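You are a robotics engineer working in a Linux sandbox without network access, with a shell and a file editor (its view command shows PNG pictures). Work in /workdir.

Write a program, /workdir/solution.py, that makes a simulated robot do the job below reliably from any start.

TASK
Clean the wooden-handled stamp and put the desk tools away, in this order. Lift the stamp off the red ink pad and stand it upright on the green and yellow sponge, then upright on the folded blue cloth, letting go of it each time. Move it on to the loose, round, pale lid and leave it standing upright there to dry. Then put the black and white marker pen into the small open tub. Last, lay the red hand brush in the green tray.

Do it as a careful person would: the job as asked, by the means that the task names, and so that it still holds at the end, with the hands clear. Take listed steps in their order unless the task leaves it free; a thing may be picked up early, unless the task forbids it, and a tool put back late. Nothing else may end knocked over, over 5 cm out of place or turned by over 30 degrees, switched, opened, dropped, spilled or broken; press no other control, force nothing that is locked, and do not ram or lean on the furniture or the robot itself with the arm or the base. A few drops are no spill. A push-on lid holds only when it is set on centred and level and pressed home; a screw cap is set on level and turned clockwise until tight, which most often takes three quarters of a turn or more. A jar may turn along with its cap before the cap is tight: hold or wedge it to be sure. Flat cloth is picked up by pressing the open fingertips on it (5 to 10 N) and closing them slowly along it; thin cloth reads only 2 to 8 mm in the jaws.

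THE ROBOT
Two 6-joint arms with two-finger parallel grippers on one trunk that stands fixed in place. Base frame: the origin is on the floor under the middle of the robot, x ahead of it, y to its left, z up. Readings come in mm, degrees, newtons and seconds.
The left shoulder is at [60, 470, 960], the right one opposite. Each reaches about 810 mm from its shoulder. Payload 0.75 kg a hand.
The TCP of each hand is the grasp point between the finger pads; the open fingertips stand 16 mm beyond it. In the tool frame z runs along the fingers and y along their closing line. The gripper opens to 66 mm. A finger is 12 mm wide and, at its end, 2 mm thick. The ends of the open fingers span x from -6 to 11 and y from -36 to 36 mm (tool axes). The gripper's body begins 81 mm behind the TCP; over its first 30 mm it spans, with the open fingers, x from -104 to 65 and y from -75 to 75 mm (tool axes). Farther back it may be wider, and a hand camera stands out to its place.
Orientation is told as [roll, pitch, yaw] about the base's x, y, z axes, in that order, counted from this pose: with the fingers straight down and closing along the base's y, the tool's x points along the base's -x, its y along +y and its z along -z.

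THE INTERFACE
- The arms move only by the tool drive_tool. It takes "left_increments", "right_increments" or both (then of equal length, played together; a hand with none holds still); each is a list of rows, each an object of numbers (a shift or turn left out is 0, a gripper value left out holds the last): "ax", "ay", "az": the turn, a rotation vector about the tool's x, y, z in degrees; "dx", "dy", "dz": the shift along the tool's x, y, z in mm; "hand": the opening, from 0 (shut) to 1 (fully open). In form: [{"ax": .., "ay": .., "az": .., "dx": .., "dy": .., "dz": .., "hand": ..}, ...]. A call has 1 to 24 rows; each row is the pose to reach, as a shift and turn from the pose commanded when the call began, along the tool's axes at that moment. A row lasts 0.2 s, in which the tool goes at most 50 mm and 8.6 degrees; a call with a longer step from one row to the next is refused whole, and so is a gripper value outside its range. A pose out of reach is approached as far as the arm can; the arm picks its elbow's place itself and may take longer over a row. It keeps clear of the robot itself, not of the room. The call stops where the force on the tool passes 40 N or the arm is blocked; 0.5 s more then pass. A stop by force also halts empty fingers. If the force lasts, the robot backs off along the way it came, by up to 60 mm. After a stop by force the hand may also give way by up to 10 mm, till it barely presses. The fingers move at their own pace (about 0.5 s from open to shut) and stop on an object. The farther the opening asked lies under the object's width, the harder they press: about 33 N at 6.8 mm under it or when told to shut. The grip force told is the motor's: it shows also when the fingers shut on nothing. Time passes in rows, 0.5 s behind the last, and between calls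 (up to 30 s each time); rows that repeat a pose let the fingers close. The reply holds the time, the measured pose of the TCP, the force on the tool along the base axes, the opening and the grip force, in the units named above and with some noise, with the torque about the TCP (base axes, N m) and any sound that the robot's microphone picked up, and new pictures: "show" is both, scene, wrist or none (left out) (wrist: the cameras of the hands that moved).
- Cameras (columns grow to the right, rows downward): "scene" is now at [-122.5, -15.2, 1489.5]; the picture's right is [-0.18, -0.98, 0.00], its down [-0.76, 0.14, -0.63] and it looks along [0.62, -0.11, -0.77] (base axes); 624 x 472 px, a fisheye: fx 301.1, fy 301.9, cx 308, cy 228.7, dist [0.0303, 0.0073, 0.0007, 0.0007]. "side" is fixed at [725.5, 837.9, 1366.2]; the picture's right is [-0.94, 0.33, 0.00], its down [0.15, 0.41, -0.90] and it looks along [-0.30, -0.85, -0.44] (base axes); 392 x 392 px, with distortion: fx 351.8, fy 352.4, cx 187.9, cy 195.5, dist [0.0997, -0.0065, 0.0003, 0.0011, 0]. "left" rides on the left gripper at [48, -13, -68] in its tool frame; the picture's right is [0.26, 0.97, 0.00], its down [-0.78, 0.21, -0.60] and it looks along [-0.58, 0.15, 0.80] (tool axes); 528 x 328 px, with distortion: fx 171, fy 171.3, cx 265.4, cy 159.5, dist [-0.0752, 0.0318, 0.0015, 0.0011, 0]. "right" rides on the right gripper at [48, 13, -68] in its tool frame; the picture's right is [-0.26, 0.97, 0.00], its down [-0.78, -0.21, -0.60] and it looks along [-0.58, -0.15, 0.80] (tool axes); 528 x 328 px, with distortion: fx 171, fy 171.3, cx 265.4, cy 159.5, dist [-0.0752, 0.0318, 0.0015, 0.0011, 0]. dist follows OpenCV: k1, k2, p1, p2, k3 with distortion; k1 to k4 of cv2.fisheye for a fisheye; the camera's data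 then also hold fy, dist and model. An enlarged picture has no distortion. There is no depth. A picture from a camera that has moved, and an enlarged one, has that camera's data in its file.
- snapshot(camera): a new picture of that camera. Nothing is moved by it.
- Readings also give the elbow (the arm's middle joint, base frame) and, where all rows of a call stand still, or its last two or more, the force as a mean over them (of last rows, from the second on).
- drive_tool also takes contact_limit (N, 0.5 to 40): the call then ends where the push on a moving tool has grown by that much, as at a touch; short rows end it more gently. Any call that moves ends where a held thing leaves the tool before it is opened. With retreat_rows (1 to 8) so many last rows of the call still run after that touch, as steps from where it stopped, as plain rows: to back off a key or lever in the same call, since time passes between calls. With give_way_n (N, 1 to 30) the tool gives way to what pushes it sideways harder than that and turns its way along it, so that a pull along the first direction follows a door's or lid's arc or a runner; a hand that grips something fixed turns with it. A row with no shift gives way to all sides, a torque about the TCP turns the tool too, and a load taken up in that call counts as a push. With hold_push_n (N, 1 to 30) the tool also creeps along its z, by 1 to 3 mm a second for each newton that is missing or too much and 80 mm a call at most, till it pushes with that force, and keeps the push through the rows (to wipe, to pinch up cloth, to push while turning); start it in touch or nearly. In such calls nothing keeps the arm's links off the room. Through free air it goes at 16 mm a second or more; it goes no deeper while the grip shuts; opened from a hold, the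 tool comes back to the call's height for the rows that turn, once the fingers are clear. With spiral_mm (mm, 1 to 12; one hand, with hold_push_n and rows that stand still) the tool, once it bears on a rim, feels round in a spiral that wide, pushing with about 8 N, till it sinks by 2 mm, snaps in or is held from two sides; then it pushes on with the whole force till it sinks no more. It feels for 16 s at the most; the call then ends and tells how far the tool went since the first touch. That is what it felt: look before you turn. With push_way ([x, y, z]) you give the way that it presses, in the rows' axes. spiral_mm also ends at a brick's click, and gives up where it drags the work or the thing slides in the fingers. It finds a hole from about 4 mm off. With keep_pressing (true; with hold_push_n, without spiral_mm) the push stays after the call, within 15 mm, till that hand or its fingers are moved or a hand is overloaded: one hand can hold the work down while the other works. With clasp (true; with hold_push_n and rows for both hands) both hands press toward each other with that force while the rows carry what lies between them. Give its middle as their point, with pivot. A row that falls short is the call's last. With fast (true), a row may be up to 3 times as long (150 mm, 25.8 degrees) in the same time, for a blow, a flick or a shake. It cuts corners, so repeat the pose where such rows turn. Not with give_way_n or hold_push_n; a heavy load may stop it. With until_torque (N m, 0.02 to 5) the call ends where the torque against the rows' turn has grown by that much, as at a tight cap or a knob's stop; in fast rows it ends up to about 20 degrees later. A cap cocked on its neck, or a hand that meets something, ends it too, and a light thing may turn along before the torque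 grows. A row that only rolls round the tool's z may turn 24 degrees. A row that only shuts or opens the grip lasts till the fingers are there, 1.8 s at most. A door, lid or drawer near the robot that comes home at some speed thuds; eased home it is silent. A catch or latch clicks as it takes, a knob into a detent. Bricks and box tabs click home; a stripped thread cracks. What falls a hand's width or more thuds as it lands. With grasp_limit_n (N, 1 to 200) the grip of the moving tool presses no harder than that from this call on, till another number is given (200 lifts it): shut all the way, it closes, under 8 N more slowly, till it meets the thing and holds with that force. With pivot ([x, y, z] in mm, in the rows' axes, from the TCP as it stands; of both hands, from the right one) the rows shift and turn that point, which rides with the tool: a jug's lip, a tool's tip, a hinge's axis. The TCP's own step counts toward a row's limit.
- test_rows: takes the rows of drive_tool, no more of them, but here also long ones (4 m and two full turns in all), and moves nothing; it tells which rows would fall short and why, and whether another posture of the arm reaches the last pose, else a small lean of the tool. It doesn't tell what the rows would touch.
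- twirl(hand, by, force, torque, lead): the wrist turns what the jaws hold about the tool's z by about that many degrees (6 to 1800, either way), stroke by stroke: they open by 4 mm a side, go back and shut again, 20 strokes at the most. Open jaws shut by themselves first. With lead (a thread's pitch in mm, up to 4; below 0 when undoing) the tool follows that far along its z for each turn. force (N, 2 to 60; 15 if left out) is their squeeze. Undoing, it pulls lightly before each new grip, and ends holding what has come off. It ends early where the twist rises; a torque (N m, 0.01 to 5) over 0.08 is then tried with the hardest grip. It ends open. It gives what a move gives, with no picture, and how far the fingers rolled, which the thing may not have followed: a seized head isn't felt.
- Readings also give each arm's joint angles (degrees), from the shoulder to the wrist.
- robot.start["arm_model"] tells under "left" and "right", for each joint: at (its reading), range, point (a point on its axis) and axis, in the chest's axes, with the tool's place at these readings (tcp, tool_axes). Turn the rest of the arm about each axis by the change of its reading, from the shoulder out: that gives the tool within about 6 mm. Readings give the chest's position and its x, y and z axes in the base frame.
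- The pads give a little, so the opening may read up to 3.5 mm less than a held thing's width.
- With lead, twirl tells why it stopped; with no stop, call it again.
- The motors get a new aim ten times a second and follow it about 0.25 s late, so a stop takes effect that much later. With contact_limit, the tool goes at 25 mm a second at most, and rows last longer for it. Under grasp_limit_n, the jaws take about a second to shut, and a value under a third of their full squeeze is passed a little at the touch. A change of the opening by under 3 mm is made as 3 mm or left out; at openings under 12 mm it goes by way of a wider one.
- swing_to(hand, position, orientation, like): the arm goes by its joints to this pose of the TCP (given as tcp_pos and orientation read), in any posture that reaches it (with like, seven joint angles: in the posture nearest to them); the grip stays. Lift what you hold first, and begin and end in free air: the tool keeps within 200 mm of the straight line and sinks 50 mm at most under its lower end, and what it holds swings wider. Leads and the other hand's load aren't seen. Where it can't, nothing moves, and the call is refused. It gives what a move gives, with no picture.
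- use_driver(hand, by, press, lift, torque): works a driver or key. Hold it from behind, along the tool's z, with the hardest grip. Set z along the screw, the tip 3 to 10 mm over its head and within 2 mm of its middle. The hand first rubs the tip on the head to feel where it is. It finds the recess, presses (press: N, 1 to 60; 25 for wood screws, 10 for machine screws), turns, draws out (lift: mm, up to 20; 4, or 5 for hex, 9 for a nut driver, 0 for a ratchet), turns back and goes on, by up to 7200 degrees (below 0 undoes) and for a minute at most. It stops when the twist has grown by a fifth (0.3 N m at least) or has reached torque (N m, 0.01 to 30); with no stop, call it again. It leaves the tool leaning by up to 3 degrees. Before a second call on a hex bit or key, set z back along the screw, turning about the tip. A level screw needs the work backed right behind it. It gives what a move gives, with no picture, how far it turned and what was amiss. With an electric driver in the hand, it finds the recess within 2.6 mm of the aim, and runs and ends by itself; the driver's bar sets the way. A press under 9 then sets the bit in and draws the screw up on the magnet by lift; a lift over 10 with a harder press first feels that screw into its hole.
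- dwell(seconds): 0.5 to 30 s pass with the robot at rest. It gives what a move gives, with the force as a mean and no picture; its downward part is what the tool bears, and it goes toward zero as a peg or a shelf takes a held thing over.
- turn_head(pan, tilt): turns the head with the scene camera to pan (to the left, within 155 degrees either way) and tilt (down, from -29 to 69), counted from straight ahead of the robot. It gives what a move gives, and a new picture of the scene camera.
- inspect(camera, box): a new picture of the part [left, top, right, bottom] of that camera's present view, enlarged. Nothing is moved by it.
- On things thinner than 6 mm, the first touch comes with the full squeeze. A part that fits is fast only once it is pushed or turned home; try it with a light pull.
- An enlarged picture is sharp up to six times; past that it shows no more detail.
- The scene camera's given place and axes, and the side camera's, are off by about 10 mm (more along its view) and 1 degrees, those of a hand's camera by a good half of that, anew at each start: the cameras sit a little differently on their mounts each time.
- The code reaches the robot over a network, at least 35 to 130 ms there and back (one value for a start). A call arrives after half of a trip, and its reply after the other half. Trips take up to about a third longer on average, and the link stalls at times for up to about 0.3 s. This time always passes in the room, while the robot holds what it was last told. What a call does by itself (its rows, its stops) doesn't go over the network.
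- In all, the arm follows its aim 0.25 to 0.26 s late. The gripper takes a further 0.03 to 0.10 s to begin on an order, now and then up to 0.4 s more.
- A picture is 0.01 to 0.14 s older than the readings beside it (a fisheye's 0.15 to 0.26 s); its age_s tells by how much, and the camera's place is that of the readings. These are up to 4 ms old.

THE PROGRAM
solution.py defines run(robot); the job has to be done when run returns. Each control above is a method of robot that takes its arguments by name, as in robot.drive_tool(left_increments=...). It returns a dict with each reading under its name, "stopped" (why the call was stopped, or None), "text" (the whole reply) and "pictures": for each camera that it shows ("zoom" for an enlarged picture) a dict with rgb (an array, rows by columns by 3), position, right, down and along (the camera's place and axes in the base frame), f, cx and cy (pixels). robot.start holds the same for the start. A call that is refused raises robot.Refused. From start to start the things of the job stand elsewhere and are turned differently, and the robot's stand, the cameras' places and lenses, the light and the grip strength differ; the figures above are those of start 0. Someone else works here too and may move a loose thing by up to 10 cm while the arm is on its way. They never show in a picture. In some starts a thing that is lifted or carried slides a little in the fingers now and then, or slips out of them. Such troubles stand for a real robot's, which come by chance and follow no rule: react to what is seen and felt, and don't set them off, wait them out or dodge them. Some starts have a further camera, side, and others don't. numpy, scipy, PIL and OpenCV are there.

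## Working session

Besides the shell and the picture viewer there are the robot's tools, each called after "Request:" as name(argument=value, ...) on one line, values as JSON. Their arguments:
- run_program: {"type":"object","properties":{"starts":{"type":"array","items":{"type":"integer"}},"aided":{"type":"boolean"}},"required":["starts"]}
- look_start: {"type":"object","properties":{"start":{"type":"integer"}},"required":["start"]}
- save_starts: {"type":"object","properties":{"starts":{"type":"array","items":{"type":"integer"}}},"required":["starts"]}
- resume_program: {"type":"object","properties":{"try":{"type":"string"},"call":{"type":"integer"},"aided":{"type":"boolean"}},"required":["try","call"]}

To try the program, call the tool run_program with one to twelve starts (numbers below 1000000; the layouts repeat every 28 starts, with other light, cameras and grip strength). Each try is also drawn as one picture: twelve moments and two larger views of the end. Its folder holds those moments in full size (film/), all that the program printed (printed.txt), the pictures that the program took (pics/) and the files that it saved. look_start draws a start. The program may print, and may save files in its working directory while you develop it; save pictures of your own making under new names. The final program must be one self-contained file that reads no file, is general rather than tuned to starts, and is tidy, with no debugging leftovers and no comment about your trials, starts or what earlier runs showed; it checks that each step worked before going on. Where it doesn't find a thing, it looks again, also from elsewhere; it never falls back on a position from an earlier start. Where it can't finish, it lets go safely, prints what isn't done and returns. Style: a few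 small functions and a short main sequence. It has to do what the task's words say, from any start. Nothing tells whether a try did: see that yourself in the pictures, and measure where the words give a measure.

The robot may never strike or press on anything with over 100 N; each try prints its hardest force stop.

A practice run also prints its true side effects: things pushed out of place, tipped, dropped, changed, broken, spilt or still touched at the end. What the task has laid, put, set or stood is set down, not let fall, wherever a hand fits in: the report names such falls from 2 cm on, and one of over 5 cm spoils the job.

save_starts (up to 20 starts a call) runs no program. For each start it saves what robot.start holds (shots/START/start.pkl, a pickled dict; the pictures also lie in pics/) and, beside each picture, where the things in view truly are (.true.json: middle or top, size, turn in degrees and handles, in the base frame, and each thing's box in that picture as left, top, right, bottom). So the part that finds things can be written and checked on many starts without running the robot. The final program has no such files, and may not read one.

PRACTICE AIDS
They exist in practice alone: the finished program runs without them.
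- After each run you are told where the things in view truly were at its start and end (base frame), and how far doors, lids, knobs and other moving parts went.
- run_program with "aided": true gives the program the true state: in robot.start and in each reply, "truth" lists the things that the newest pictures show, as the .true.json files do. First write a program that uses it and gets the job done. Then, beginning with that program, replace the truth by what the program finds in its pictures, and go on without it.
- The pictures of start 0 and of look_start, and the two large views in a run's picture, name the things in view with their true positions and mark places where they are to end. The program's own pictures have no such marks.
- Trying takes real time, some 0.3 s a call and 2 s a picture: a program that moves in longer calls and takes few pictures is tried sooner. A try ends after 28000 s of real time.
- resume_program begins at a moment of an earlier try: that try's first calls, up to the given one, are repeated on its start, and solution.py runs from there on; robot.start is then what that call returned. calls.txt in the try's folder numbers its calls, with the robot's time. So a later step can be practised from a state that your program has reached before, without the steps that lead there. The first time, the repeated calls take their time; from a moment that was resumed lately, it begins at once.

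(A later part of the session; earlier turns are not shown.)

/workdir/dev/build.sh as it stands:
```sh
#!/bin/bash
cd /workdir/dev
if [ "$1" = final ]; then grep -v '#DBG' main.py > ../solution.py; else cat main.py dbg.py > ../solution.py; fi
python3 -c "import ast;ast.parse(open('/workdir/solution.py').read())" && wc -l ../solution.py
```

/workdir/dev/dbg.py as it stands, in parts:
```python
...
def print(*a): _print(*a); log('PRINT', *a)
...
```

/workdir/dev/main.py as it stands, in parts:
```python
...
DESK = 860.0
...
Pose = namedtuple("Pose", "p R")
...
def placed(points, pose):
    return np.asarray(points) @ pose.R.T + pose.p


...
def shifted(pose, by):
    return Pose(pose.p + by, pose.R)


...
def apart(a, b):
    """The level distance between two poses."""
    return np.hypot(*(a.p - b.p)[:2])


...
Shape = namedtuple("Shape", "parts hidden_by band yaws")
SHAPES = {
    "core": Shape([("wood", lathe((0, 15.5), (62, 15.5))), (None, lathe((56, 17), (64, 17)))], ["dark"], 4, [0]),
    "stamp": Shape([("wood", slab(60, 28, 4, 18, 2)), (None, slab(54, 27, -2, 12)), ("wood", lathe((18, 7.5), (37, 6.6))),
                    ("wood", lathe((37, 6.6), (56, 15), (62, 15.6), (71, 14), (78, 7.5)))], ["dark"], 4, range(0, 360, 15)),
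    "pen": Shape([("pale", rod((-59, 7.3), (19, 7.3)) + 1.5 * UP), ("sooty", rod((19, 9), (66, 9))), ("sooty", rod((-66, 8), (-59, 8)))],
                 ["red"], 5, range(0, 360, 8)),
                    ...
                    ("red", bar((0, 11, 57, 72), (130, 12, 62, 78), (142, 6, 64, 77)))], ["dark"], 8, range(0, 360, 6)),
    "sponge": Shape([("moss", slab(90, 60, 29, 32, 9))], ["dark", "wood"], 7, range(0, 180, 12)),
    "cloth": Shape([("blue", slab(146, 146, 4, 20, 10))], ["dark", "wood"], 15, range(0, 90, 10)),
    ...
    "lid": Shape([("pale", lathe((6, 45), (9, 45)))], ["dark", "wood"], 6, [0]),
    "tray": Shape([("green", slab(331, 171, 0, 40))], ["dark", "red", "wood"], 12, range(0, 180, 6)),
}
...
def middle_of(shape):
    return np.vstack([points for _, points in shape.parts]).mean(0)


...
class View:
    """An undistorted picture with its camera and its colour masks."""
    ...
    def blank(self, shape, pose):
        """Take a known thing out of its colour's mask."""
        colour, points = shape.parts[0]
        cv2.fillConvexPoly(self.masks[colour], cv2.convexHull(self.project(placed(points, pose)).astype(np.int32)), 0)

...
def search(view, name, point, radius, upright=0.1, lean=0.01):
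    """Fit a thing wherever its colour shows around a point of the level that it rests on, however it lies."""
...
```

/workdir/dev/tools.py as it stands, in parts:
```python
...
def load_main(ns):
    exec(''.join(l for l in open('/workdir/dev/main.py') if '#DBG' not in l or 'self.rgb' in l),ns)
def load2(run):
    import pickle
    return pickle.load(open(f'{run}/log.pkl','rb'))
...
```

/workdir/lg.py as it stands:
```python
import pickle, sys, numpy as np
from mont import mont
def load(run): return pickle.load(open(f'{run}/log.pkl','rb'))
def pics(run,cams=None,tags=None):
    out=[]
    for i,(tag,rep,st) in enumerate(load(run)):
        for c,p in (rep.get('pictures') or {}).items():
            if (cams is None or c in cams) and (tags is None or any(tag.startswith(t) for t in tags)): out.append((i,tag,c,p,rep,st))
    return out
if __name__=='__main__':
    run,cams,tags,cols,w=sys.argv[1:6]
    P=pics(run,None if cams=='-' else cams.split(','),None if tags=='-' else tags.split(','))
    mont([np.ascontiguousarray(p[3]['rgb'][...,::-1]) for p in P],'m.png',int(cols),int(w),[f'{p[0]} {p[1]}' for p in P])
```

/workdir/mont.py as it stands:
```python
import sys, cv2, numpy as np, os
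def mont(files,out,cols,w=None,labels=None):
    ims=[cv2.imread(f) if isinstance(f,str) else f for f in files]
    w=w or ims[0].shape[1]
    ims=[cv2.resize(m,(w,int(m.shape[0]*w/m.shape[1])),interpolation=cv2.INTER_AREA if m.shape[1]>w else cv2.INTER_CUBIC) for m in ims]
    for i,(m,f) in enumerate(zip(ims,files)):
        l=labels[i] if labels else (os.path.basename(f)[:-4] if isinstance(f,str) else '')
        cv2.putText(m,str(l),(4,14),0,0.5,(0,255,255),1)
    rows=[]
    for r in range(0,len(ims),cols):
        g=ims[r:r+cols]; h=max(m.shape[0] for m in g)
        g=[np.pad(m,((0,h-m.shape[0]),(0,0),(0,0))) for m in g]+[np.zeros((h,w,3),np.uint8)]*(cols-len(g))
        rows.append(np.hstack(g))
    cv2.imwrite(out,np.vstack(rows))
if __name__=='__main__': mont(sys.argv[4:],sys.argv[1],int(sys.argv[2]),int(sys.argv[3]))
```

```bash
cd /workdir && cat > dev/bandstat.py <<'E'
import sys,glob,re,os; sys.path.insert(0,'/workdir/dev'); os.chdir('/workdir')
from tools import *
load_main(globals()); np.set_printoptions(suppress=True,precision=0,linewidth=200)
import collections
S=collections.defaultdict(list); S0=dict(SHAPES)
for pat in sys.argv[1:]:
  for d in sorted(glob.glob(f'runs/{pat}_*')):
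    L,F=load2(d); seen=set(); V={}
    for name,i,eye,parts,score,pose in F:
        if name not in('tray','sponge','tub','lid','cloth') or name in seen or pose is None: continue
        seen.add(name); v=V.setdefault(i,None) or View(L[i][1]['pictures']['zoom']); V[i]=v; p=Pose(*pose); b=S0[name].band
        for key,band,up in (('now',b,0.1),('wide',round(b*1.5),0.1),('free',b,12)):
            SHAPES[name]=S0[name]._replace(band=band); s,q=search(v,name,p.p,120,up)
            mid=placed(middle_of(S0[name]),q); ray=mid-v.eye; q=shifted(q,ray*(DESK-q.p[2])/ray[2])
            S[name,key].append((s,*(q.p-p.p)[:2]))
        SHAPES[name]=S0[name]
for k,v in S.items():
    v=np.array(v); print(k,np.sort(v[:,0])[:6]*100,'shift max',np.sort(np.hypot(v[:,1],v[:,2]))[-4:])
E
time python3 dev/bandstat.py 018 019 020 022 033
```

```text
('sponge', 'now') [51. 66. 67. 74. 83. 90.] shift max [0. 0. 1. 2.]
('sponge', 'wide') [71. 96. 98. 98. 98. 98.] shift max [1. 1. 1. 1.]
('sponge', 'free') [98. 98. 98. 98. 98. 98.] shift max [3. 3. 3. 3.]
('cloth', 'now') [70. 75. 75. 76. 77. 80.] shift max [4. 4. 6. 9.]
('cloth', 'wide') [78. 80. 83. 83. 83. 89.] shift max [ 5.  7.  7. 10.]
('cloth', 'free') [81. 83. 83. 84. 84. 86.] shift max [ 5.  5.  7. 11.]
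('tub', 'now') [57. 59. 73. 74. 77. 79.] shift max [1. 1. 2. 2.]
('tub', 'wide') [68. 75. 76. 77. 81. 85.] shift max [0. 0. 0. 1.]
('tub', 'free') [75. 77. 77. 79. 81. 81.] shift max [2. 3. 3. 4.]
('lid', 'now') [84. 84. 92. 92. 98. 98.] shift max [0. 0. 0. 0.]
('lid', 'wide') [98. 98. 98. 98. 98. 98.] shift max [0. 0. 0. 0.]
('lid', 'free') [98. 98. 98. 98. 98. 98.] shift max [1. 2. 2. 2.]
('tray', 'now') [37. 42. 46. 51. 56. 60.] shift max [ 3.  3.  6. 22.]
('tray', 'wide') [51. 51. 60. 62. 66. 68.] shift max [ 3.  6. 11. 11.]
('tray', 'free') [52. 71. 73. 73. 75. 75.] shift max [ 7.  8.  9. 11.]
real	0m48.874s
user	0m47.565s
sys	0m1.355s
```

```bash
cd /workdir && cat > dev/bandstat2.py <<'E'
import sys,glob,re,os; sys.path.insert(0,'/workdir/dev'); os.chdir('/workdir')
from tools import *
load_main(globals()); np.set_printoptions(suppress=True,precision=0,linewidth=200)
import collections
S=collections.defaultdict(list); S0=dict(SHAPES)
for pat in sys.argv[1:]:
  for d in sorted(glob.glob(f'runs/{pat}_*')):
    L,F=load2(d); first={}
    for name,i,eye,parts,score,pose in F:
        if name not in('tray','sponge') or pose is None or L[i][2].get('camera')!='scene': continue
        v=View(L[i][1]['pictures']['zoom'])
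        for key,band in (('now',S0[name].band),('wide',{'tray':18,'sponge':10}[name])):
            SHAPES[name]=S0[name]._replace(band=band)
            p=first.get((name,key)) or Pose(*pose); s,q=search(v,name,p.p,200); first.setdefault((name,key),q)
            w=View.__new__(View); w.__dict__={**v.__dict__,'masks':{k:m.copy() for k,m in v.masks.items()}}
            w.blank(Shape([(S0[name].parts[0][0],S0[name].parts[0][1]*[1.25,1.3,1])],[],0,0),p); fs=search(w,name,p.p,200)[0]
            S[name,key].append((s,apart(p,q),fs))
for k,v in S.items():
    v=np.array(v); print(k,len(v),'low',np.sort(v[:,0])[:6]*100,'shift',np.sort(v[:,1])[-8:],'p90 %.1f'%np.percentile(v[:,1],90),'false',np.sort(v[:,2])[-4:]*100)
E
time python3 dev/bandstat2.py 019 022 033 034
```

```text
('sponge', 'now') 207 low [36. 37. 38. 39. 41. 41.] shift [4. 4. 4. 4. 4. 5. 6. 6.] p90 3.4 false [0. 0. 0. 0.]
('sponge', 'wide') 207 low [41. 44. 45. 47. 47. 48.] shift [4. 4. 4. 4. 4. 5. 6. 6.] p90 3.6 false [0. 0. 0. 0.]
('tray', 'now') 256 low [36. 37. 37. 38. 38. 41.] shift [11. 13. 13. 19. 19. 22. 35. 36.] p90 5.6 false [0. 0. 0. 0.]
('tray', 'wide') 256 low [44. 46. 50. 51. 51. 52.] shift [10. 11. 11. 13. 13. 19. 35. 36.] p90 4.0 false [0. 0. 0. 0.]
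real	2m30.021s
user	2m29.379s
sys	0m0.668s
```

```bash
cd /workdir && sed -i 's/\["dark", "wood"\], 7, range(0, 180, 12))/["dark", "wood"], 10, range(0, 180, 12))/; s/\["dark", "red", "wood"\], 12, range(0, 180, 6))/["dark", "red", "wood"], 18, range(0, 180, 6))/' dev/main.py && diff dev/main_v7.py dev/main.py | grep '^>' | cut -c1-150 && dev/build.sh
```

```text
>     "sponge": Shape([("moss", slab(90, 60, 29, 32, 9))], ["dark", "wood"], 10, range(0, 180, 12)),
>     "tray": Shape([("green", slab(331, 171, 0, 40))], ["dark", "red", "wood"], 18, range(0, 180, 6)),
>     spot = tub.p + turn(z=heading) @ [-16, 0, 16]
> # swings between the fingers to look for, and how far its height in the hand may be off.
> Handling = namedtuple("Handling", "grasps setting distance opening hover slack swings play")
> HANDLING = {"stamp": Handling(stamp_grasps, stamp_setting, 135, 66, 45, 0.1, [0], 0.1),
>             "pen": Handling(pen_grasps, pen_setting, 135, 38, 95, 5, [0, -10, 10], 16),
>             "brush": Handling(brush_grasps, brush_setting, 150, 66, 70, 2, [0], 0.1)}
>     depth = 2 if name == "brush" else reach / 3  # the brush is too long for the picture to tell its distance
>     return held, skew
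> def reconcile(view, seen, expected):
>     """Slide a pose along the line of sight to where it best agrees with the arm, which knows heights best."""
>     ray = seen.p - view.eye
>     weighted = ray * [1, 1, 4]
>     return shifted(seen, ray * (weighted @ (expected.p - seen.p)) / (weighted @ ray))
> 
> 
>         guesses = [Pose(placed(held.p, tool) - offset, tool.R @ held.R) for tool in swung for offset in (skew, 0)]
>         score, seen = fit(view, HELD[name], guesses, (48, how.play), (20, 20, how.play, how.slack, how.slack, 5))
>             held = relative(shifted(reconcile(view, seen, guesses[0]), skew), arm.pose)
>             log("   reconciled", np.round(placed(held.p, arm.pose) - by_arm.p, 1))  #DBG
871 ../solution.py
```

Request:
run_program(starts=[215,216,217,218,219,220,221,222,223,201,203,205], aided=true)

```text
start 215: the program ran to its end; ended at 226 s after 178 calls; force stops 0; side effects: none; picture: runs/035_start215/film.png
truly, at the start (base frame, mm): rubber stamp middle [274.0, 191.0, 913.0], turned -90.0 degrees; sponge middle [521.0, 241.0, 876.0]; folded cleaning cloth middle [460.0, 61.0, 870.0], turned 0.0 degrees; lid middle [290.0, 31.0, 865.0], turned -90.0 degrees; marker pen middle [270.0, -139.0, 869.0], turned -90.0 degrees; tub top [447.0, -119.0, 864.0], turned -116.0 degrees; hand brush middle [279.0, -368.0, 899.0], turned 76.0 degrees; display tray top [485.0, -398.0, 864.0], turned 89.0 degrees; small bowl cover tub middle [447.0, -119.0, 894.0], turned -116.0 degrees; ink pad middle [310.0, 191.0, 868.0], turned -90.0 degrees; display tray middle [485.0, -398.0, 880.0], turned 89.0 degrees; front carton flap middle [694.0, 55.0, 1007.0], turned to 128.0 degrees (shut 0.0, open 150.0); delivery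 note middle [420.0, 391.0, 860.0], turned -90.0 degrees
truly, at the end (base frame, mm): rubber stamp middle [292.0, 30.0, 908.0], turned -99.0 degrees; sponge middle [521.0, 242.0, 876.0]; folded cleaning cloth middle [460.0, 61.0, 870.0], turned 0.0 degrees; lid middle [291.0, 30.0, 865.0], turned -90.0 degrees; marker pen middle [452.0, -102.0, 918.0], turned -107.0 degrees; tub top [447.0, -117.0, 864.0], turned -117.0 degrees; hand brush middle [495.0, -415.0, 903.0], turned 89.0 degrees; display tray top [485.0, -398.0, 864.0], turned 89.0 degrees; delivery note middle [420.0, 391.0, 860.0], turned -90.0 degrees; kitchen scale middle [555.0, 566.0, 869.0], turned 0.0 degrees; empty label core middle [530.0, 371.0, 891.0], turned -90.0 degrees
truly, parts that move: front carton flap turns from 0 (shut) to 150 (open) degrees: 128 at the start, 128 to 128 on the way, 128 at the end; kitchen scale tare button slides from 0 (shut) to 2 (open) mm: -0 at the start, -0 to -0 on the way, -0 at the end; top bench drawer slides from 0 (shut) to 400 (open) mm: 0 at the start, 0 to 0 on the way, 0 at the end; clear key slides from 0 (shut) to 4 (open) mm: -0 at the start, -0 to -0 on the way, -0 at the end; print key slides from 0 (shut) to 4 (open) mm: -0 at the start, -0 to -0 on the way, -0 at the end; left carton flap turns from 0 (shut) to 150 (open) degrees: 108 at the start, 108 to 108 on the way, 108 at the end; station power switch turns from -12 (shut) to 12 (open) degrees: 12 at the start, 12 to 12 on the way, 12 at the end; left cupboard door turns from 0 (shut) to 105 (open) degrees: 0 at the start, 0 to 0 on the way, 0 at the end
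The stamp is on the sponge.
The stamp is on the cloth.
The stamp is on the lid.
The pen is in the tub.
The brush is in the tray.
Done.

start 216: the program ran to its end; ended at 226 s after 176 calls; force stops 0; side effects: none; picture: runs/035_start216/film.png
truly, at the start (base frame, mm): rubber stamp middle [274.0, 116.0, 913.0], turned -90.0 degrees; sponge middle [488.0, 209.0, 876.0]; folded cleaning cloth middle [528.0, -17.0, 870.0], turned 104.0 degrees; lid middle [290.0, -44.0, 865.0], turned -90.0 degrees; marker pen middle [259.0, -182.0, 869.0], turned 12.0 degrees; tub top [470.0, -192.0, 864.0], turned 84.0 degrees; hand brush middle [248.0, -516.0, 899.0], turned 85.0 degrees; display tray top [425.0, -492.0, 864.0], turned -83.0 degrees; small bowl cover tub middle [470.0, -192.0, 894.0], turned 84.0 degrees; kitchen scale middle [555.0, 491.0, 869.0], turned 0.0 degrees; delivery note middle [420.0, 316.0, 860.0], turned -90.0 degrees; empty label core middle [530.0, 296.0, 891.0], turned -90.0 degrees; kitchen scale tare button middle [610.0, 405.0, 879.0], slid to -0.0 (shut 0.0, open 2.0); display tray middle [425.0, -492.0, 880.0], turned -83.0 degrees; print key middle [693.0, 362.0, 901.0], slid to -0.0 (shut 0.0, open 4.0); clear key middle [693.0, 304.0, 901.0], slid to -0.0 (shut 0.0, open 4.0)
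truly, at the end (base frame, mm): rubber stamp middle [292.0, -42.0, 908.0], turned -62.0 degrees; sponge middle [488.0, 209.0, 876.0]; folded cleaning cloth middle [528.0, -18.0, 870.0], turned 104.0 degrees; lid middle [290.0, -44.0, 865.0], turned -90.0 degrees; marker pen middle [477.0, -174.0, 919.0], turned 58.0 degrees; tub top [473.0, -191.0, 864.0], turned 84.0 degrees; hand brush middle [433.0, -509.0, 903.0], turned 95.0 degrees; display tray top [425.0, -492.0, 864.0], turned -83.0 degrees; kitchen scale middle [555.0, 491.0, 869.0], turned 0.0 degrees; delivery note middle [420.0, 316.0, 860.0], turned -90.0 degrees; empty label core middle [530.0, 296.0, 891.0], turned -90.0 degrees
truly, parts that move: kitchen scale tare button slides from 0 (shut) to 2 (open) mm: -0 at the start, -0 to -0 on the way, -0 at the end; print key slides from 0 (shut) to 4 (open) mm: -0 at the start, -0 to -0 on the way, -0 at the end; clear key slides from 0 (shut) to 4 (open) mm: -0 at the start, -0 to -0 on the way, -0 at the end; top bench drawer slides from 0 (shut) to 400 (open) mm: 0 at the start, 0 to 0 on the way, 0 at the end; front carton flap turns from 0 (shut) to 150 (open) degrees: 128 at the start, 128 to 128 on the way, 128 at the end; station power switch turns from -12 (shut) to 12 (open) degrees: 12 at the start, 12 to 12 on the way, 12 at the end; right carton flap turns from 0 (shut) to 150 (open) degrees: 112 at the start, 112 to 112 on the way, 112 at the end; left carton flap turns from 0 (shut) to 150 (open) degrees: 108 at the start, 108 to 108 on the way, 108 at the end
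The stamp is on the sponge.
The stamp is on the cloth.
The stamp is on the lid.
The pen is in the tub.
The brush is in the tray.
Done.

start 217: the program ran to its end; ended at 260 s after 195 calls; force stops 0; side effects: none; picture: runs/035_start217/film.png
truly, at the start (base frame, mm): rubber stamp middle [274.0, 67.0, 913.0], turned -90.0 degrees; sponge middle [528.0, 109.0, 876.0]; folded cleaning cloth middle [547.0, -76.0, 870.0], turned -86.0 degrees; lid middle [290.0, -93.0, 865.0], turned -90.0 degrees; marker pen middle [291.0, -234.0, 869.0], turned -18.0 degrees; tub top [417.0, -237.0, 864.0], turned -98.0 degrees; hand brush middle [244.0, -495.0, 899.0], turned -93.0 degrees; display tray top [445.0, -587.0, 864.0], turned -106.0 degrees; small bowl cover tub middle [417.0, -237.0, 894.0], turned -98.0 degrees; kitchen scale middle [555.0, 442.0, 869.0], turned 0.0 degrees; delivery note middle [420.0, 267.0, 860.0], turned -90.0 degrees; empty label core middle [530.0, 247.0, 891.0], turned -90.0 degrees; display tray middle [445.0, -587.0, 880.0], turned -106.0 degrees; print key middle [693.0, 312.0, 901.0], slid to -0.0 (shut 0.0, open 4.0); clear key middle [693.0, 254.0, 901.0], slid to -0.0 (shut 0.0, open 4.0); label printer lid middle [804.0, 414.0, 974.0], turned to -0.0 degrees (shut 0.0, open 95.0)
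truly, at the end (base frame, mm): rubber stamp middle [296.0, -92.0, 908.0], turned -59.0 degrees; sponge middle [527.0, 109.0, 876.0]; folded cleaning cloth middle [547.0, -77.0, 870.0], turned -86.0 degrees; lid middle [291.0, -91.0, 865.0], turned -90.0 degrees; marker pen middle [430.0, -221.0, 918.0], turned 59.0 degrees; tub top [419.0, -235.0, 864.0], turned -98.0 degrees; hand brush middle [457.0, -581.0, 903.0], turned -108.0 degrees; display tray top [445.0, -587.0, 864.0], turned -106.0 degrees; kitchen scale middle [555.0, 442.0, 869.0], turned 0.0 degrees; delivery note middle [420.0, 267.0, 860.0], turned -90.0 degrees
truly, parts that move: print key slides from 0 (shut) to 4 (open) mm: -0 at the start, -0 to -0 on the way, -0 at the end; clear key slides from 0 (shut) to 4 (open) mm: -0 at the start, -0 to -0 on the way, -0 at the end; label printer lid turns from 0 (shut) to 95 (open) degrees: -0 at the start, -0 to -0 on the way, -0 at the end; kitchen scale tare button slides from 0 (shut) to 2 (open) mm: -0 at the start, -0 to -0 on the way, -0 at the end; top bench drawer slides from 0 (shut) to 400 (open) mm: 0 at the start, 0 to 0 on the way, 0 at the end; front carton flap turns from 0 (shut) to 150 (open) degrees: 128 at the start, 128 to 128 on the way, 128 at the end; left carton flap turns from 0 (shut) to 150 (open) degrees: 108 at the start, 108 to 108 on the way, 108 at the end; station power switch turns from -12 (shut) to 12 (open) degrees: 12 at the start, 12 to 12 on the way, 12 at the end
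The stamp is on the sponge.
The stamp is on the cloth.
The stamp is on the lid.
pen to tub: the pen is not where it was
The pen is in the tub.
The brush is in the tray.
Done.

start 218: the program ran to its end; ended at 231 s after 177 calls; force stops 0; side effects: none; picture: runs/035_start218/film.png
truly, at the start (base frame, mm): rubber stamp middle [274.0, 71.0, 913.0], turned -90.0 degrees; sponge middle [519.0, 164.0, 876.0]; folded cleaning cloth middle [568.0, -60.0, 870.0], turned -96.0 degrees; lid middle [290.0, -89.0, 865.0], turned -90.0 degrees; marker pen middle [252.0, -326.0, 869.0], turned 112.0 degrees; hand brush middle [315.0, -644.0, 899.0], turned 89.0 degrees; display tray top [450.0, -489.0, 864.0], turned -90.0 degrees; small bowl cover tub middle [445.0, -254.0, 894.0], turned 84.0 degrees; kitchen scale middle [555.0, 446.0, 869.0], turned 0.0 degrees; display tray middle [450.0, -489.0, 880.0], turned -90.0 degrees; delivery note middle [420.0, 271.0, 860.0], turned -90.0 degrees; empty label core middle [530.0, 251.0, 891.0], turned -90.0 degrees; print key middle [693.0, 312.0, 901.0], slid to -0.0 (shut 0.0, open 4.0); clear key middle [693.0, 254.0, 901.0], slid to -0.0 (shut 0.0, open 4.0); label printer lid middle [804.0, 414.0, 974.0], turned to -0.0 degrees (shut 0.0, open 95.0); station power switch middle [733.0, 281.0, 901.0], turned to 12.0 degrees (shut -12.0, open 12.0)
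truly, at the end (base frame, mm): rubber stamp middle [294.0, -87.0, 908.0], turned -57.0 degrees; sponge middle [518.0, 163.0, 876.0]; folded cleaning cloth middle [568.0, -61.0, 870.0], turned -96.0 degrees; lid middle [291.0, -88.0, 865.0], turned -90.0 degrees; marker pen middle [454.0, -236.0, 918.0], turned 63.0 degrees; hand brush middle [458.0, -509.0, 903.0], turned 94.0 degrees; display tray top [450.0, -489.0, 864.0], turned -90.0 degrees; kitchen scale middle [555.0, 446.0, 869.0], turned 0.0 degrees; delivery note middle [420.0, 271.0, 860.0], turned -90.0 degrees
truly, parts that move: print key slides from 0 (shut) to 4 (open) mm: -0 at the start, -0 to -0 on the way, -0 at the end; clear key slides from 0 (shut) to 4 (open) mm: -0 at the start, -0 to -0 on the way, -0 at the end; label printer lid turns from 0 (shut) to 95 (open) degrees: -0 at the start, -0 to -0 on the way, -0 at the end; station power switch turns from -12 (shut) to 12 (open) degrees: 12 at the start, 12 to 12 on the way, 12 at the end; kitchen scale tare button slides from 0 (shut) to 2 (open) mm: -0 at the start, -0 to -0 on the way, -0 at the end; top bench drawer slides from 0 (shut) to 400 (open) mm: 0 at the start, 0 to 0 on the way, 0 at the end; front carton flap turns from 0 (shut) to 150 (open) degrees: 128 at the start, 128 to 128 on the way, 128 at the end; left carton flap turns from 0 (shut) to 150 (open) degrees: 108 at the start, 108 to 108 on the way, 108 at the end
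The stamp is on the sponge.
The stamp is on the cloth.
The stamp is on the lid.
The pen is in the tub.
The brush is in the tray.
Done.

start 219: the program ran to its end; ended at 260 s after 191 calls; force stops 0; side effects: none; picture: runs/035_start219/film.png
truly, at the start (base frame, mm): rubber stamp middle [274.0, 88.0, 913.0], turned -90.0 degrees; sponge middle [471.0, 89.0, 876.0]; folded cleaning cloth middle [572.0, -104.0, 870.0], turned 42.0 degrees; lid middle [290.0, -72.0, 865.0], turned -90.0 degrees; marker pen middle [267.0, -226.0, 869.0], turned -18.0 degrees; tub top [470.0, -294.0, 864.0], turned -156.0 degrees; hand brush middle [309.0, -431.0, 899.0], turned -84.0 degrees; display tray top [471.0, -561.0, 864.0], turned -100.0 degrees; small bowl cover tub middle [470.0, -294.0, 894.0], turned -156.0 degrees; kitchen scale middle [555.0, 463.0, 869.0], turned 0.0 degrees; delivery note middle [420.0, 288.0, 860.0], turned -90.0 degrees; display tray middle [471.0, -561.0, 880.0], turned -100.0 degrees; empty label core middle [530.0, 268.0, 891.0], turned -90.0 degrees; kitchen scale tare button middle [610.0, 377.0, 879.0], slid to -0.0 (shut 0.0, open 2.0); print key middle [693.0, 312.0, 901.0], slid to -0.0 (shut 0.0, open 4.0); clear key middle [693.0, 254.0, 901.0], slid to -0.0 (shut 0.0, open 4.0)
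truly, at the end (base frame, mm): rubber stamp middle [289.0, -68.0, 908.0], turned -66.0 degrees; sponge middle [471.0, 91.0, 876.0]; folded cleaning cloth middle [573.0, -103.0, 870.0], turned 41.0 degrees; lid middle [290.0, -70.0, 865.0], turned -90.0 degrees; marker pen middle [484.0, -281.0, 917.0], turned -133.0 degrees; tub top [472.0, -293.0, 864.0], turned -156.0 degrees; hand brush middle [479.0, -548.0, 903.0], turned -103.0 degrees; display tray top [471.0, -561.0, 864.0], turned -100.0 degrees; kitchen scale middle [555.0, 463.0, 869.0], turned 0.0 degrees; delivery note middle [420.0, 288.0, 860.0], turned -90.0 degrees
truly, parts that move: kitchen scale tare button slides from 0 (shut) to 2 (open) mm: -0 at the start, -0 to -0 on the way, -0 at the end; print key slides from 0 (shut) to 4 (open) mm: -0 at the start, -0 to -0 on the way, -0 at the end; clear key slides from 0 (shut) to 4 (open) mm: -0 at the start, -0 to -0 on the way, -0 at the end; top bench drawer slides from 0 (shut) to 400 (open) mm: 0 at the start, 0 to 0 on the way, 0 at the end; front carton flap turns from 0 (shut) to 150 (open) degrees: 128 at the start, 128 to 128 on the way, 128 at the end; left carton flap turns from 0 (shut) to 150 (open) degrees: 108 at the start, 108 to 108 on the way, 108 at the end; right carton flap turns from 0 (shut) to 150 (open) degrees: 112 at the start, 112 to 112 on the way, 112 at the end; back carton flap turns from 0 (shut) to 150 (open) degrees: 102 at the start, 102 to 102 on the way, 102 at the end
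The stamp is on the sponge.
The stamp is on the cloth.
The stamp is on the lid.
The pen is in the tub.
The brush is in the tray.
Done.

start 220: the program ran to its end; ended at 243 s after 182 calls; force stops 0; side effects: none; picture: runs/035_start220/film.png
truly, at the start (base frame, mm): rubber stamp middle [274.0, 28.0, 913.0], turned -90.0 degrees; sponge middle [559.0, 115.0, 876.0]; folded cleaning cloth middle [545.0, -70.0, 870.0], turned -175.0 degrees; lid middle [290.0, -132.0, 865.0], turned -90.0 degrees; marker pen middle [250.0, -314.0, 869.0], turned -86.0 degrees; tub top [518.0, -287.0, 864.0], turned -1.0 degrees; hand brush middle [300.0, -546.0, 899.0], turned 87.0 degrees; display tray top [504.0, -529.0, 864.0], turned 96.0 degrees; display tray middle [504.0, -529.0, 880.0], turned 96.0 degrees; kitchen scale middle [555.0, 403.0, 869.0], turned 0.0 degrees; small bowl cover tub middle [518.0, -287.0, 894.0], turned -1.0 degrees; delivery note middle [420.0, 228.0, 860.0], turned -90.0 degrees; kitchen scale tare button middle [610.0, 317.0, 879.0], slid to -0.0 (shut 0.0, open 2.0); empty label core middle [530.0, 208.0, 891.0], turned -90.0 degrees; print key middle [693.0, 362.0, 901.0], slid to -0.0 (shut 0.0, open 4.0); clear key middle [693.0, 304.0, 901.0], slid to -0.0 (shut 0.0, open 4.0)
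truly, at the end (base frame, mm): rubber stamp middle [289.0, -134.0, 908.0], turned -57.0 degrees; sponge middle [558.0, 115.0, 876.0]; folded cleaning cloth middle [544.0, -70.0, 870.0], turned -175.0 degrees; lid middle [291.0, -130.0, 865.0], turned -90.0 degrees; marker pen middle [532.0, -273.0, 918.0], turned -130.0 degrees; tub top [520.0, -285.0, 864.0], turned 0.0 degrees; hand brush middle [508.0, -541.0, 903.0], turned 97.0 degrees; display tray top [504.0, -529.0, 864.0], turned 96.0 degrees; kitchen scale middle [555.0, 403.0, 869.0], turned 0.0 degrees
truly, parts that move: kitchen scale tare button slides from 0 (shut) to 2 (open) mm: -0 at the start, -0 to -0 on the way, -0 at the end; print key slides from 0 (shut) to 4 (open) mm: -0 at the start, -0 to -0 on the way, -0 at the end; clear key slides from 0 (shut) to 4 (open) mm: -0 at the start, -0 to -0 on the way, -0 at the end; top bench drawer slides from 0 (shut) to 400 (open) mm: 0 at the start, 0 to 0 on the way, 0 at the end; front carton flap turns from 0 (shut) to 150 (open) degrees: 128 at the start, 128 to 128 on the way, 128 at the end; left carton flap turns from 0 (shut) to 150 (open) degrees: 108 at the start, 108 to 108 on the way, 108 at the end; right carton flap turns from 0 (shut) to 150 (open) degrees: 112 at the start, 112 to 112 on the way, 112 at the end; right cupboard door turns from 0 (shut) to 105 (open) degrees: 0 at the start, 0 to 0 on the way, 0 at the end
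The stamp is on the sponge.
The stamp is on the cloth.
The stamp is on the lid.
The pen is in the tub.
The brush is in the tray.
Done.

start 221: the program ran to its end; ended at 251 s after 191 calls; force stops 0; side effects: none; picture: runs/035_start221/film.png
truly, at the start (base frame, mm): rubber stamp middle [274.0, 99.0, 913.0], turned -90.0 degrees; sponge middle [520.0, 173.0, 876.0]; folded cleaning cloth middle [506.0, -34.0, 870.0], turned -10.0 degrees; lid middle [290.0, -61.0, 865.0], turned -90.0 degrees; marker pen middle [285.0, -137.0, 869.0], turned 176.0 degrees; tub top [400.0, -221.0, 864.0], turned -90.0 degrees; hand brush middle [285.0, -492.0, 899.0], turned -105.0 degrees; display tray top [482.0, -452.0, 864.0], turned -98.0 degrees; small bowl cover tub middle [400.0, -221.0, 894.0], turned -90.0 degrees; kitchen scale middle [555.0, 474.0, 869.0], turned 0.0 degrees; delivery note middle [420.0, 299.0, 860.0], turned -90.0 degrees; empty label core middle [530.0, 279.0, 891.0], turned -90.0 degrees; kitchen scale tare button middle [610.0, 388.0, 879.0], slid to -0.0 (shut 0.0, open 2.0); display tray middle [482.0, -452.0, 880.0], turned -98.0 degrees; print key middle [693.0, 312.0, 901.0], slid to -0.0 (shut 0.0, open 4.0); clear key middle [693.0, 254.0, 901.0], slid to -0.0 (shut 0.0, open 4.0)
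truly, at the end (base frame, mm): rubber stamp middle [291.0, -51.0, 908.0], turned -73.0 degrees; sponge middle [519.0, 173.0, 876.0]; folded cleaning cloth middle [506.0, -36.0, 870.0], turned -10.0 degrees; lid middle [289.0, -54.0, 865.0], turned -89.0 degrees; marker pen middle [416.0, -207.0, 918.0], turned 56.0 degrees; tub top [403.0, -218.0, 864.0], turned -91.0 degrees; hand brush middle [499.0, -447.0, 903.0], turned -100.0 degrees; display tray top [482.0, -452.0, 864.0], turned -98.0 degrees; kitchen scale middle [555.0, 474.0, 869.0], turned 0.0 degrees; delivery note middle [420.0, 299.0, 860.0], turned -90.0 degrees; empty label core middle [530.0, 279.0, 891.0], turned -90.0 degrees; kitchen scale tare button middle [610.0, 388.0, 879.0], slid to -0.0 (shut 0.0, open 2.0)
truly, parts that move: kitchen scale tare button slides from 0 (shut) to 2 (open) mm: -0 at the start, -0 to -0 on the way, -0 at the end; print key slides from 0 (shut) to 4 (open) mm: -0 at the start, -0 to -0 on the way, -0 at the end; clear key slides from 0 (shut) to 4 (open) mm: -0 at the start, -0 to -0 on the way, -0 at the end; front carton flap turns from 0 (shut) to 150 (open) degrees: 128 at the start, 128 to 128 on the way, 128 at the end; top bench drawer slides from 0 (shut) to 400 (open) mm: 0 at the start, 0 to 0 on the way, 0 at the end; station power switch turns from -12 (shut) to 12 (open) degrees: 12 at the start, 12 to 12 on the way, 12 at the end; left carton flap turns from 0 (shut) to 150 (open) degrees: 108 at the start, 108 to 108 on the way, 108 at the end; right carton flap turns from 0 (shut) to 150 (open) degrees: 112 at the start, 112 to 112 on the way, 112 at the end
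The stamp is on the sponge.
The stamp is on the cloth.
The stamp is on the lid.
The pen is in the tub.
The brush is in the tray.
Done.

start 222: the program ran to its end; ended at 231 s after 174 calls; force stops 0; side effects: none; picture: runs/035_start222/film.png
truly, at the start (base frame, mm): rubber stamp middle [274.0, 193.0, 913.0], turned -90.0 degrees; sponge middle [451.0, 262.0, 876.0]; folded cleaning cloth middle [517.0, 55.0, 870.0], turned -99.0 degrees; lid middle [290.0, 33.0, 865.0], turned -90.0 degrees; marker pen middle [250.0, -65.0, 869.0], turned 161.0 degrees; tub top [456.0, -122.0, 864.0], turned 72.0 degrees; hand brush middle [267.0, -320.0, 899.0], turned -89.0 degrees; display tray top [446.0, -392.0, 864.0], turned -105.0 degrees; ink pad middle [310.0, 193.0, 868.0], turned -90.0 degrees; small bowl cover tub middle [456.0, -122.0, 894.0], turned 72.0 degrees; display tray middle [446.0, -392.0, 880.0], turned -105.0 degrees; front carton flap middle [694.0, 55.0, 1007.0], turned to 128.0 degrees (shut 0.0, open 150.0); delivery note middle [420.0, 393.0, 860.0], turned -90.0 degrees; empty label core middle [530.0, 373.0, 891.0], turned -90.0 degrees
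truly, at the end (base frame, mm): rubber stamp middle [293.0, 32.0, 908.0], turned -97.0 degrees; sponge middle [451.0, 263.0, 876.0]; folded cleaning cloth middle [517.0, 55.0, 870.0], turned -98.0 degrees; lid middle [291.0, 32.0, 865.0], turned -90.0 degrees; marker pen middle [460.0, -103.0, 919.0], turned 74.0 degrees; tub top [458.0, -118.0, 864.0], turned 72.0 degrees; hand brush middle [457.0, -383.0, 903.0], turned -103.0 degrees; display tray top [446.0, -392.0, 864.0], turned -105.0 degrees; delivery note middle [420.0, 393.0, 860.0], turned -90.0 degrees; kitchen scale middle [555.0, 568.0, 869.0], turned 0.0 degrees; empty label core middle [530.0, 373.0, 891.0], turned -90.0 degrees
truly, parts that move: front carton flap turns from 0 (shut) to 150 (open) degrees: 128 at the start, 128 to 128 on the way, 128 at the end; kitchen scale tare button slides from 0 (shut) to 2 (open) mm: -0 at the start, -0 to -0 on the way, -0 at the end; top bench drawer slides from 0 (shut) to 400 (open) mm: 0 at the start, 0 to 0 on the way, 0 at the end; clear key slides from 0 (shut) to 4 (open) mm: -0 at the start, -0 to -0 on the way, -0 at the end; print key slides from 0 (shut) to 4 (open) mm: -0 at the start, -0 to -0 on the way, -0 at the end; station power switch turns from -12 (shut) to 12 (open) degrees: 12 at the start, 12 to 12 on the way, 12 at the end; left carton flap turns from 0 (shut) to 150 (open) degrees: 108 at the start, 108 to 108 on the way, 108 at the end; right carton flap turns from 0 (shut) to 150 (open) degrees: 112 at the start, 112 to 112 on the way, 112 at the end
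The stamp is on the sponge.
The stamp is on the cloth.
The stamp is on the lid.
The pen is in the tub.
The brush is in the tray.
Done.

start 223: the program ran to its end; ended at 236 s after 177 calls; force stops 0; side effects: none; picture: runs/035_start223/film.png
truly, at the start (base frame, mm): rubber stamp middle [274.0, 179.0, 913.0], turned -90.0 degrees; sponge middle [571.0, 244.0, 876.0]; folded cleaning cloth middle [583.0, 16.0, 870.0], turned 82.0 degrees; lid middle [290.0, 19.0, 865.0], turned -90.0 degrees; marker pen middle [267.0, -108.0, 869.0], turned -72.0 degrees; tub top [373.0, -138.0, 864.0], turned 120.0 degrees; hand brush middle [236.0, -414.0, 899.0], turned 102.0 degrees; display tray top [462.0, -445.0, 864.0], turned 74.0 degrees; small bowl cover tub middle [373.0, -138.0, 894.0], turned 120.0 degrees; ink pad middle [310.0, 179.0, 868.0], turned -90.0 degrees; display tray middle [462.0, -445.0, 880.0], turned 74.0 degrees; delivery note middle [420.0, 379.0, 860.0], turned -90.0 degrees; front carton flap middle [694.0, 105.0, 1007.0], turned to 128.0 degrees (shut 0.0, open 150.0); empty label core middle [530.0, 359.0, 891.0], turned -90.0 degrees
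truly, at the end (base frame, mm): rubber stamp middle [294.0, 17.0, 908.0], turned -103.0 degrees; sponge middle [569.0, 243.0, 876.0]; folded cleaning cloth middle [582.0, 17.0, 870.0], turned 82.0 degrees; lid middle [290.0, 19.0, 865.0], turned -90.0 degrees; marker pen middle [385.0, -123.0, 918.0], turned -120.0 degrees; tub top [374.0, -136.0, 864.0], turned 120.0 degrees; hand brush middle [472.0, -460.0, 903.0], turned 71.0 degrees; display tray top [462.0, -445.0, 864.0], turned 74.0 degrees; delivery note middle [420.0, 379.0, 860.0], turned -90.0 degrees; kitchen scale middle [555.0, 554.0, 869.0], turned 0.0 degrees; empty label core middle [530.0, 359.0, 891.0], turned -90.0 degrees
truly, parts that move: front carton flap turns from 0 (shut) to 150 (open) degrees: 128 at the start, 128 to 128 on the way, 128 at the end; kitchen scale tare button slides from 0 (shut) to 2 (open) mm: -0 at the start, -0 to -0 on the way, -0 at the end; top bench drawer slides from 0 (shut) to 400 (open) mm: 0 at the start, 0 to 0 on the way, 0 at the end; left carton flap turns from 0 (shut) to 150 (open) degrees: 108 at the start, 108 to 108 on the way, 108 at the end; clear key slides from 0 (shut) to 4 (open) mm: -0 at the start, -0 to -0 on the way, -0 at the end; station power switch turns from -12 (shut) to 12 (open) degrees: 12 at the start, 12 to 12 on the way, 12 at the end; print key slides from 0 (shut) to 4 (open) mm: -0 at the start, -0 to -0 on the way, -0 at the end; right carton flap turns from 0 (shut) to 150 (open) degrees: 112 at the start, 112 to 112 on the way, 112 at the end
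The stamp is on the sponge.
The stamp is on the cloth.
The stamp is on the lid.
The pen is in the tub.
The brush is in the tray.
Done.

start 201: the program ran to its end; ended at 295 s after 224 calls; force stops 0; side effects: tub was pushed out of place; picture: runs/035_start201/film.png
truly, at the start (base frame, mm): rubber stamp middle [324.0, 124.0, 913.0], turned -90.0 degrees; sponge middle [514.0, 187.0, 876.0]; folded cleaning cloth middle [612.0, -5.0, 870.0], turned -142.0 degrees; lid middle [340.0, -36.0, 865.0], turned -90.0 degrees; marker pen middle [330.0, -291.0, 869.0], turned 85.0 degrees; tub top [416.0, -190.0, 864.0], turned -47.0 degrees; hand brush middle [271.0, -384.0, 899.0], turned -93.0 degrees; display tray top [478.0, -564.0, 864.0], turned 113.0 degrees; small bowl cover tub middle [416.0, -190.0, 894.0], turned -47.0 degrees; delivery note middle [470.0, 324.0, 860.0], turned -90.0 degrees; kitchen scale middle [605.0, 499.0, 869.0], turned 0.0 degrees; empty label core middle [580.0, 304.0, 891.0], turned -90.0 degrees; kitchen scale tare button middle [660.0, 413.0, 879.0], slid to -0.0 (shut 0.0, open 2.0); display tray middle [478.0, -564.0, 880.0], turned 113.0 degrees; print key middle [743.0, 362.0, 901.0], slid to -0.0 (shut 0.0, open 4.0); top bench drawer middle [481.0, 302.0, 728.0], slid to 0.0 (shut 0.0, open 400.0)
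truly, at the end (base frame, mm): rubber stamp middle [347.0, -38.0, 908.0], turned -97.0 degrees; sponge middle [513.0, 186.0, 876.0]; folded cleaning cloth middle [611.0, -4.0, 870.0], turned -142.0 degrees; lid middle [340.0, -38.0, 865.0], turned -90.0 degrees; marker pen middle [479.0, -186.0, 918.0], turned 55.0 degrees; tub top [470.0, -201.0, 864.0], turned -54.0 degrees; hand brush middle [484.0, -559.0, 903.0], turned -68.0 degrees; display tray top [478.0, -564.0, 864.0], turned 113.0 degrees; delivery note middle [470.0, 324.0, 860.0], turned -90.0 degrees; kitchen scale middle [605.0, 499.0, 869.0], turned 0.0 degrees
truly, parts that move: kitchen scale tare button slides from 0 (shut) to 2 (open) mm: -0 at the start, -0 to -0 on the way, -0 at the end; print key slides from 0 (shut) to 4 (open) mm: -0 at the start, -0 to -0 on the way, -0 at the end; top bench drawer slides from 0 (shut) to 400 (open) mm: 0 at the start, 0 to 0 on the way, 0 at the end; front carton flap turns from 0 (shut) to 150 (open) degrees: 128 at the start, 128 to 128 on the way, 128 at the end; clear key slides from 0 (shut) to 4 (open) mm: -0 at the start, -0 to -0 on the way, -0 at the end; station power switch turns from -12 (shut) to 12 (open) degrees: 12 at the start, 12 to 12 on the way, 12 at the end; right carton flap turns from 0 (shut) to 150 (open) degrees: 112 at the start, 112 to 112 on the way, 112 at the end; left carton flap turns from 0 (shut) to 150 (open) degrees: 108 at the start, 108 to 108 on the way, 108 at the end
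The stamp is on the sponge.
The stamp is on the cloth.
The stamp is on the lid.
The pen is in the tub.
The brush is in the tray.
Done.

start 203: the program ran to its end; ended at 242 s after 194 calls; force stops 0; side effects: none; picture: runs/035_start203/film.png
truly, at the start (base frame, mm): rubber stamp middle [274.0, 21.0, 913.0], turned -90.0 degrees; sponge middle [573.0, 89.0, 876.0]; folded cleaning cloth middle [460.0, -109.0, 870.0], turned 0.0 degrees; lid middle [290.0, -139.0, 865.0], turned -90.0 degrees; marker pen middle [315.0, -267.0, 869.0], turned 177.0 degrees; tub top [501.0, -279.0, 864.0], turned -10.0 degrees; hand brush middle [282.0, -572.0, 899.0], turned 83.0 degrees; display tray top [505.0, -551.0, 864.0], turned 84.0 degrees; small bowl cover tub middle [501.0, -279.0, 894.0], turned -10.0 degrees; kitchen scale middle [555.0, 396.0, 869.0], turned 0.0 degrees; display tray middle [505.0, -551.0, 880.0], turned 84.0 degrees; delivery note middle [420.0, 221.0, 860.0], turned -90.0 degrees; empty label core middle [530.0, 201.0, 891.0], turned -90.0 degrees; print key middle [693.0, 362.0, 901.0], slid to -0.0 (shut 0.0, open 4.0); clear key middle [693.0, 304.0, 901.0], slid to -0.0 (shut 0.0, open 4.0); station power switch middle [733.0, 331.0, 901.0], turned to 12.0 degrees (shut -12.0, open 12.0)
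truly, at the end (base frame, mm): rubber stamp middle [289.0, -135.0, 908.0], turned -66.0 degrees; sponge middle [572.0, 89.0, 876.0]; folded cleaning cloth middle [460.0, -109.0, 870.0], turned 0.0 degrees; lid middle [291.0, -137.0, 865.0], turned -90.0 degrees; marker pen middle [509.0, -262.0, 918.0], turned -113.0 degrees; tub top [500.0, -276.0, 864.0], turned -10.0 degrees; hand brush middle [511.0, -572.0, 903.0], turned 86.0 degrees; display tray top [505.0, -551.0, 864.0], turned 84.0 degrees; kitchen scale middle [555.0, 396.0, 869.0], turned 0.0 degrees
truly, parts that move: print key slides from 0 (shut) to 4 (open) mm: -0 at the start, -0 to -0 on the way, -0 at the end; clear key slides from 0 (shut) to 4 (open) mm: -0 at the start, -0 to -0 on the way, -0 at the end; station power switch turns from -12 (shut) to 12 (open) degrees: 12 at the start, 12 to 12 on the way, 12 at the end; top bench drawer slides from 0 (shut) to 400 (open) mm: 0 at the start, 0 to 0 on the way, 0 at the end; kitchen scale tare button slides from 0 (shut) to 2 (open) mm: -0 at the start, -0 to -0 on the way, -0 at the end; front carton flap turns from 0 (shut) to 150 (open) degrees: 128 at the start, 128 to 128 on the way, 128 at the end; left carton flap turns from 0 (shut) to 150 (open) degrees: 108 at the start, 108 to 108 on the way, 108 at the end; right carton flap turns from 0 (shut) to 150 (open) degrees: 112 at the start, 112 to 112 on the way, 112 at the end
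The stamp is on the sponge.
The stamp is on the cloth.
The stamp is on the lid.
The pen is in the tub.
The brush is in the tray.
Done.

start 205: the program ran to its end; ended at 248 s after 182 calls; force stops 0; side effects: none; picture: runs/035_start205/film.png
truly, at the start (base frame, mm): rubber stamp middle [274.0, 104.0, 913.0], turned -90.0 degrees; sponge middle [550.0, 203.0, 876.0]; folded cleaning cloth middle [540.0, -52.0, 870.0], turned -84.0 degrees; lid middle [290.0, -56.0, 865.0], turned -90.0 degrees; marker pen middle [270.0, -189.0, 869.0], turned -25.0 degrees; tub top [467.0, -256.0, 864.0], turned -15.0 degrees; hand brush middle [260.0, -563.0, 899.0], turned 99.0 degrees; display tray top [460.0, -530.0, 864.0], turned 105.0 degrees; small bowl cover tub middle [467.0, -256.0, 894.0], turned -15.0 degrees; kitchen scale middle [555.0, 479.0, 869.0], turned 0.0 degrees; delivery note middle [420.0, 304.0, 860.0], turned -90.0 degrees; empty label core middle [530.0, 284.0, 891.0], turned -90.0 degrees; display tray middle [460.0, -530.0, 880.0], turned 105.0 degrees; print key middle [693.0, 362.0, 901.0], slid to -0.0 (shut 0.0, open 4.0); clear key middle [693.0, 304.0, 901.0], slid to -0.0 (shut 0.0, open 4.0); top bench drawer middle [431.0, 302.0, 728.0], slid to 0.0 (shut 0.0, open 400.0)
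truly, at the end (base frame, mm): rubber stamp middle [292.0, -56.0, 908.0], turned -58.0 degrees; sponge middle [549.0, 203.0, 876.0]; folded cleaning cloth middle [541.0, -54.0, 870.0], turned -84.0 degrees; lid middle [291.0, -54.0, 865.0], turned -90.0 degrees; marker pen middle [479.0, -243.0, 919.0], turned 54.0 degrees; tub top [469.0, -255.0, 864.0], turned -14.0 degrees; hand brush middle [467.0, -552.0, 903.0], turned 105.0 degrees; display tray top [460.0, -530.0, 864.0], turned 105.0 degrees; kitchen scale middle [555.0, 479.0, 869.0], turned 0.0 degrees; delivery note middle [420.0, 304.0, 860.0], turned -90.0 degrees; empty label core middle [530.0, 284.0, 891.0], turned -90.0 degrees
truly, parts that move: print key slides from 0 (shut) to 4 (open) mm: -0 at the start, -0 to -0 on the way, -0 at the end; clear key slides from 0 (shut) to 4 (open) mm: -0 at the start, -0 to -0 on the way, -0 at the end; top bench drawer slides from 0 (shut) to 400 (open) mm: 0 at the start, 0 to 0 on the way, 0 at the end; kitchen scale tare button slides from 0 (shut) to 2 (open) mm: -0 at the start, -0 to -0 on the way, -0 at the end; front carton flap turns from 0 (shut) to 150 (open) degrees: 128 at the start, 128 to 128 on the way, 128 at the end; left carton flap turns from 0 (shut) to 150 (open) degrees: 108 at the start, 108 to 108 on the way, 108 at the end; station power switch turns from -12 (shut) to 12 (open) degrees: 12 at the start, 12 to 12 on the way, 12 at the end; right carton flap turns from 0 (shut) to 150 (open) degrees: 112 at the start, 112 to 112 on the way, 112 at the end
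The stamp is on the sponge.
The stamp is on the cloth.
The stamp is on the lid.
The pen is in the tub.
The brush is in the tray.
Done.
```

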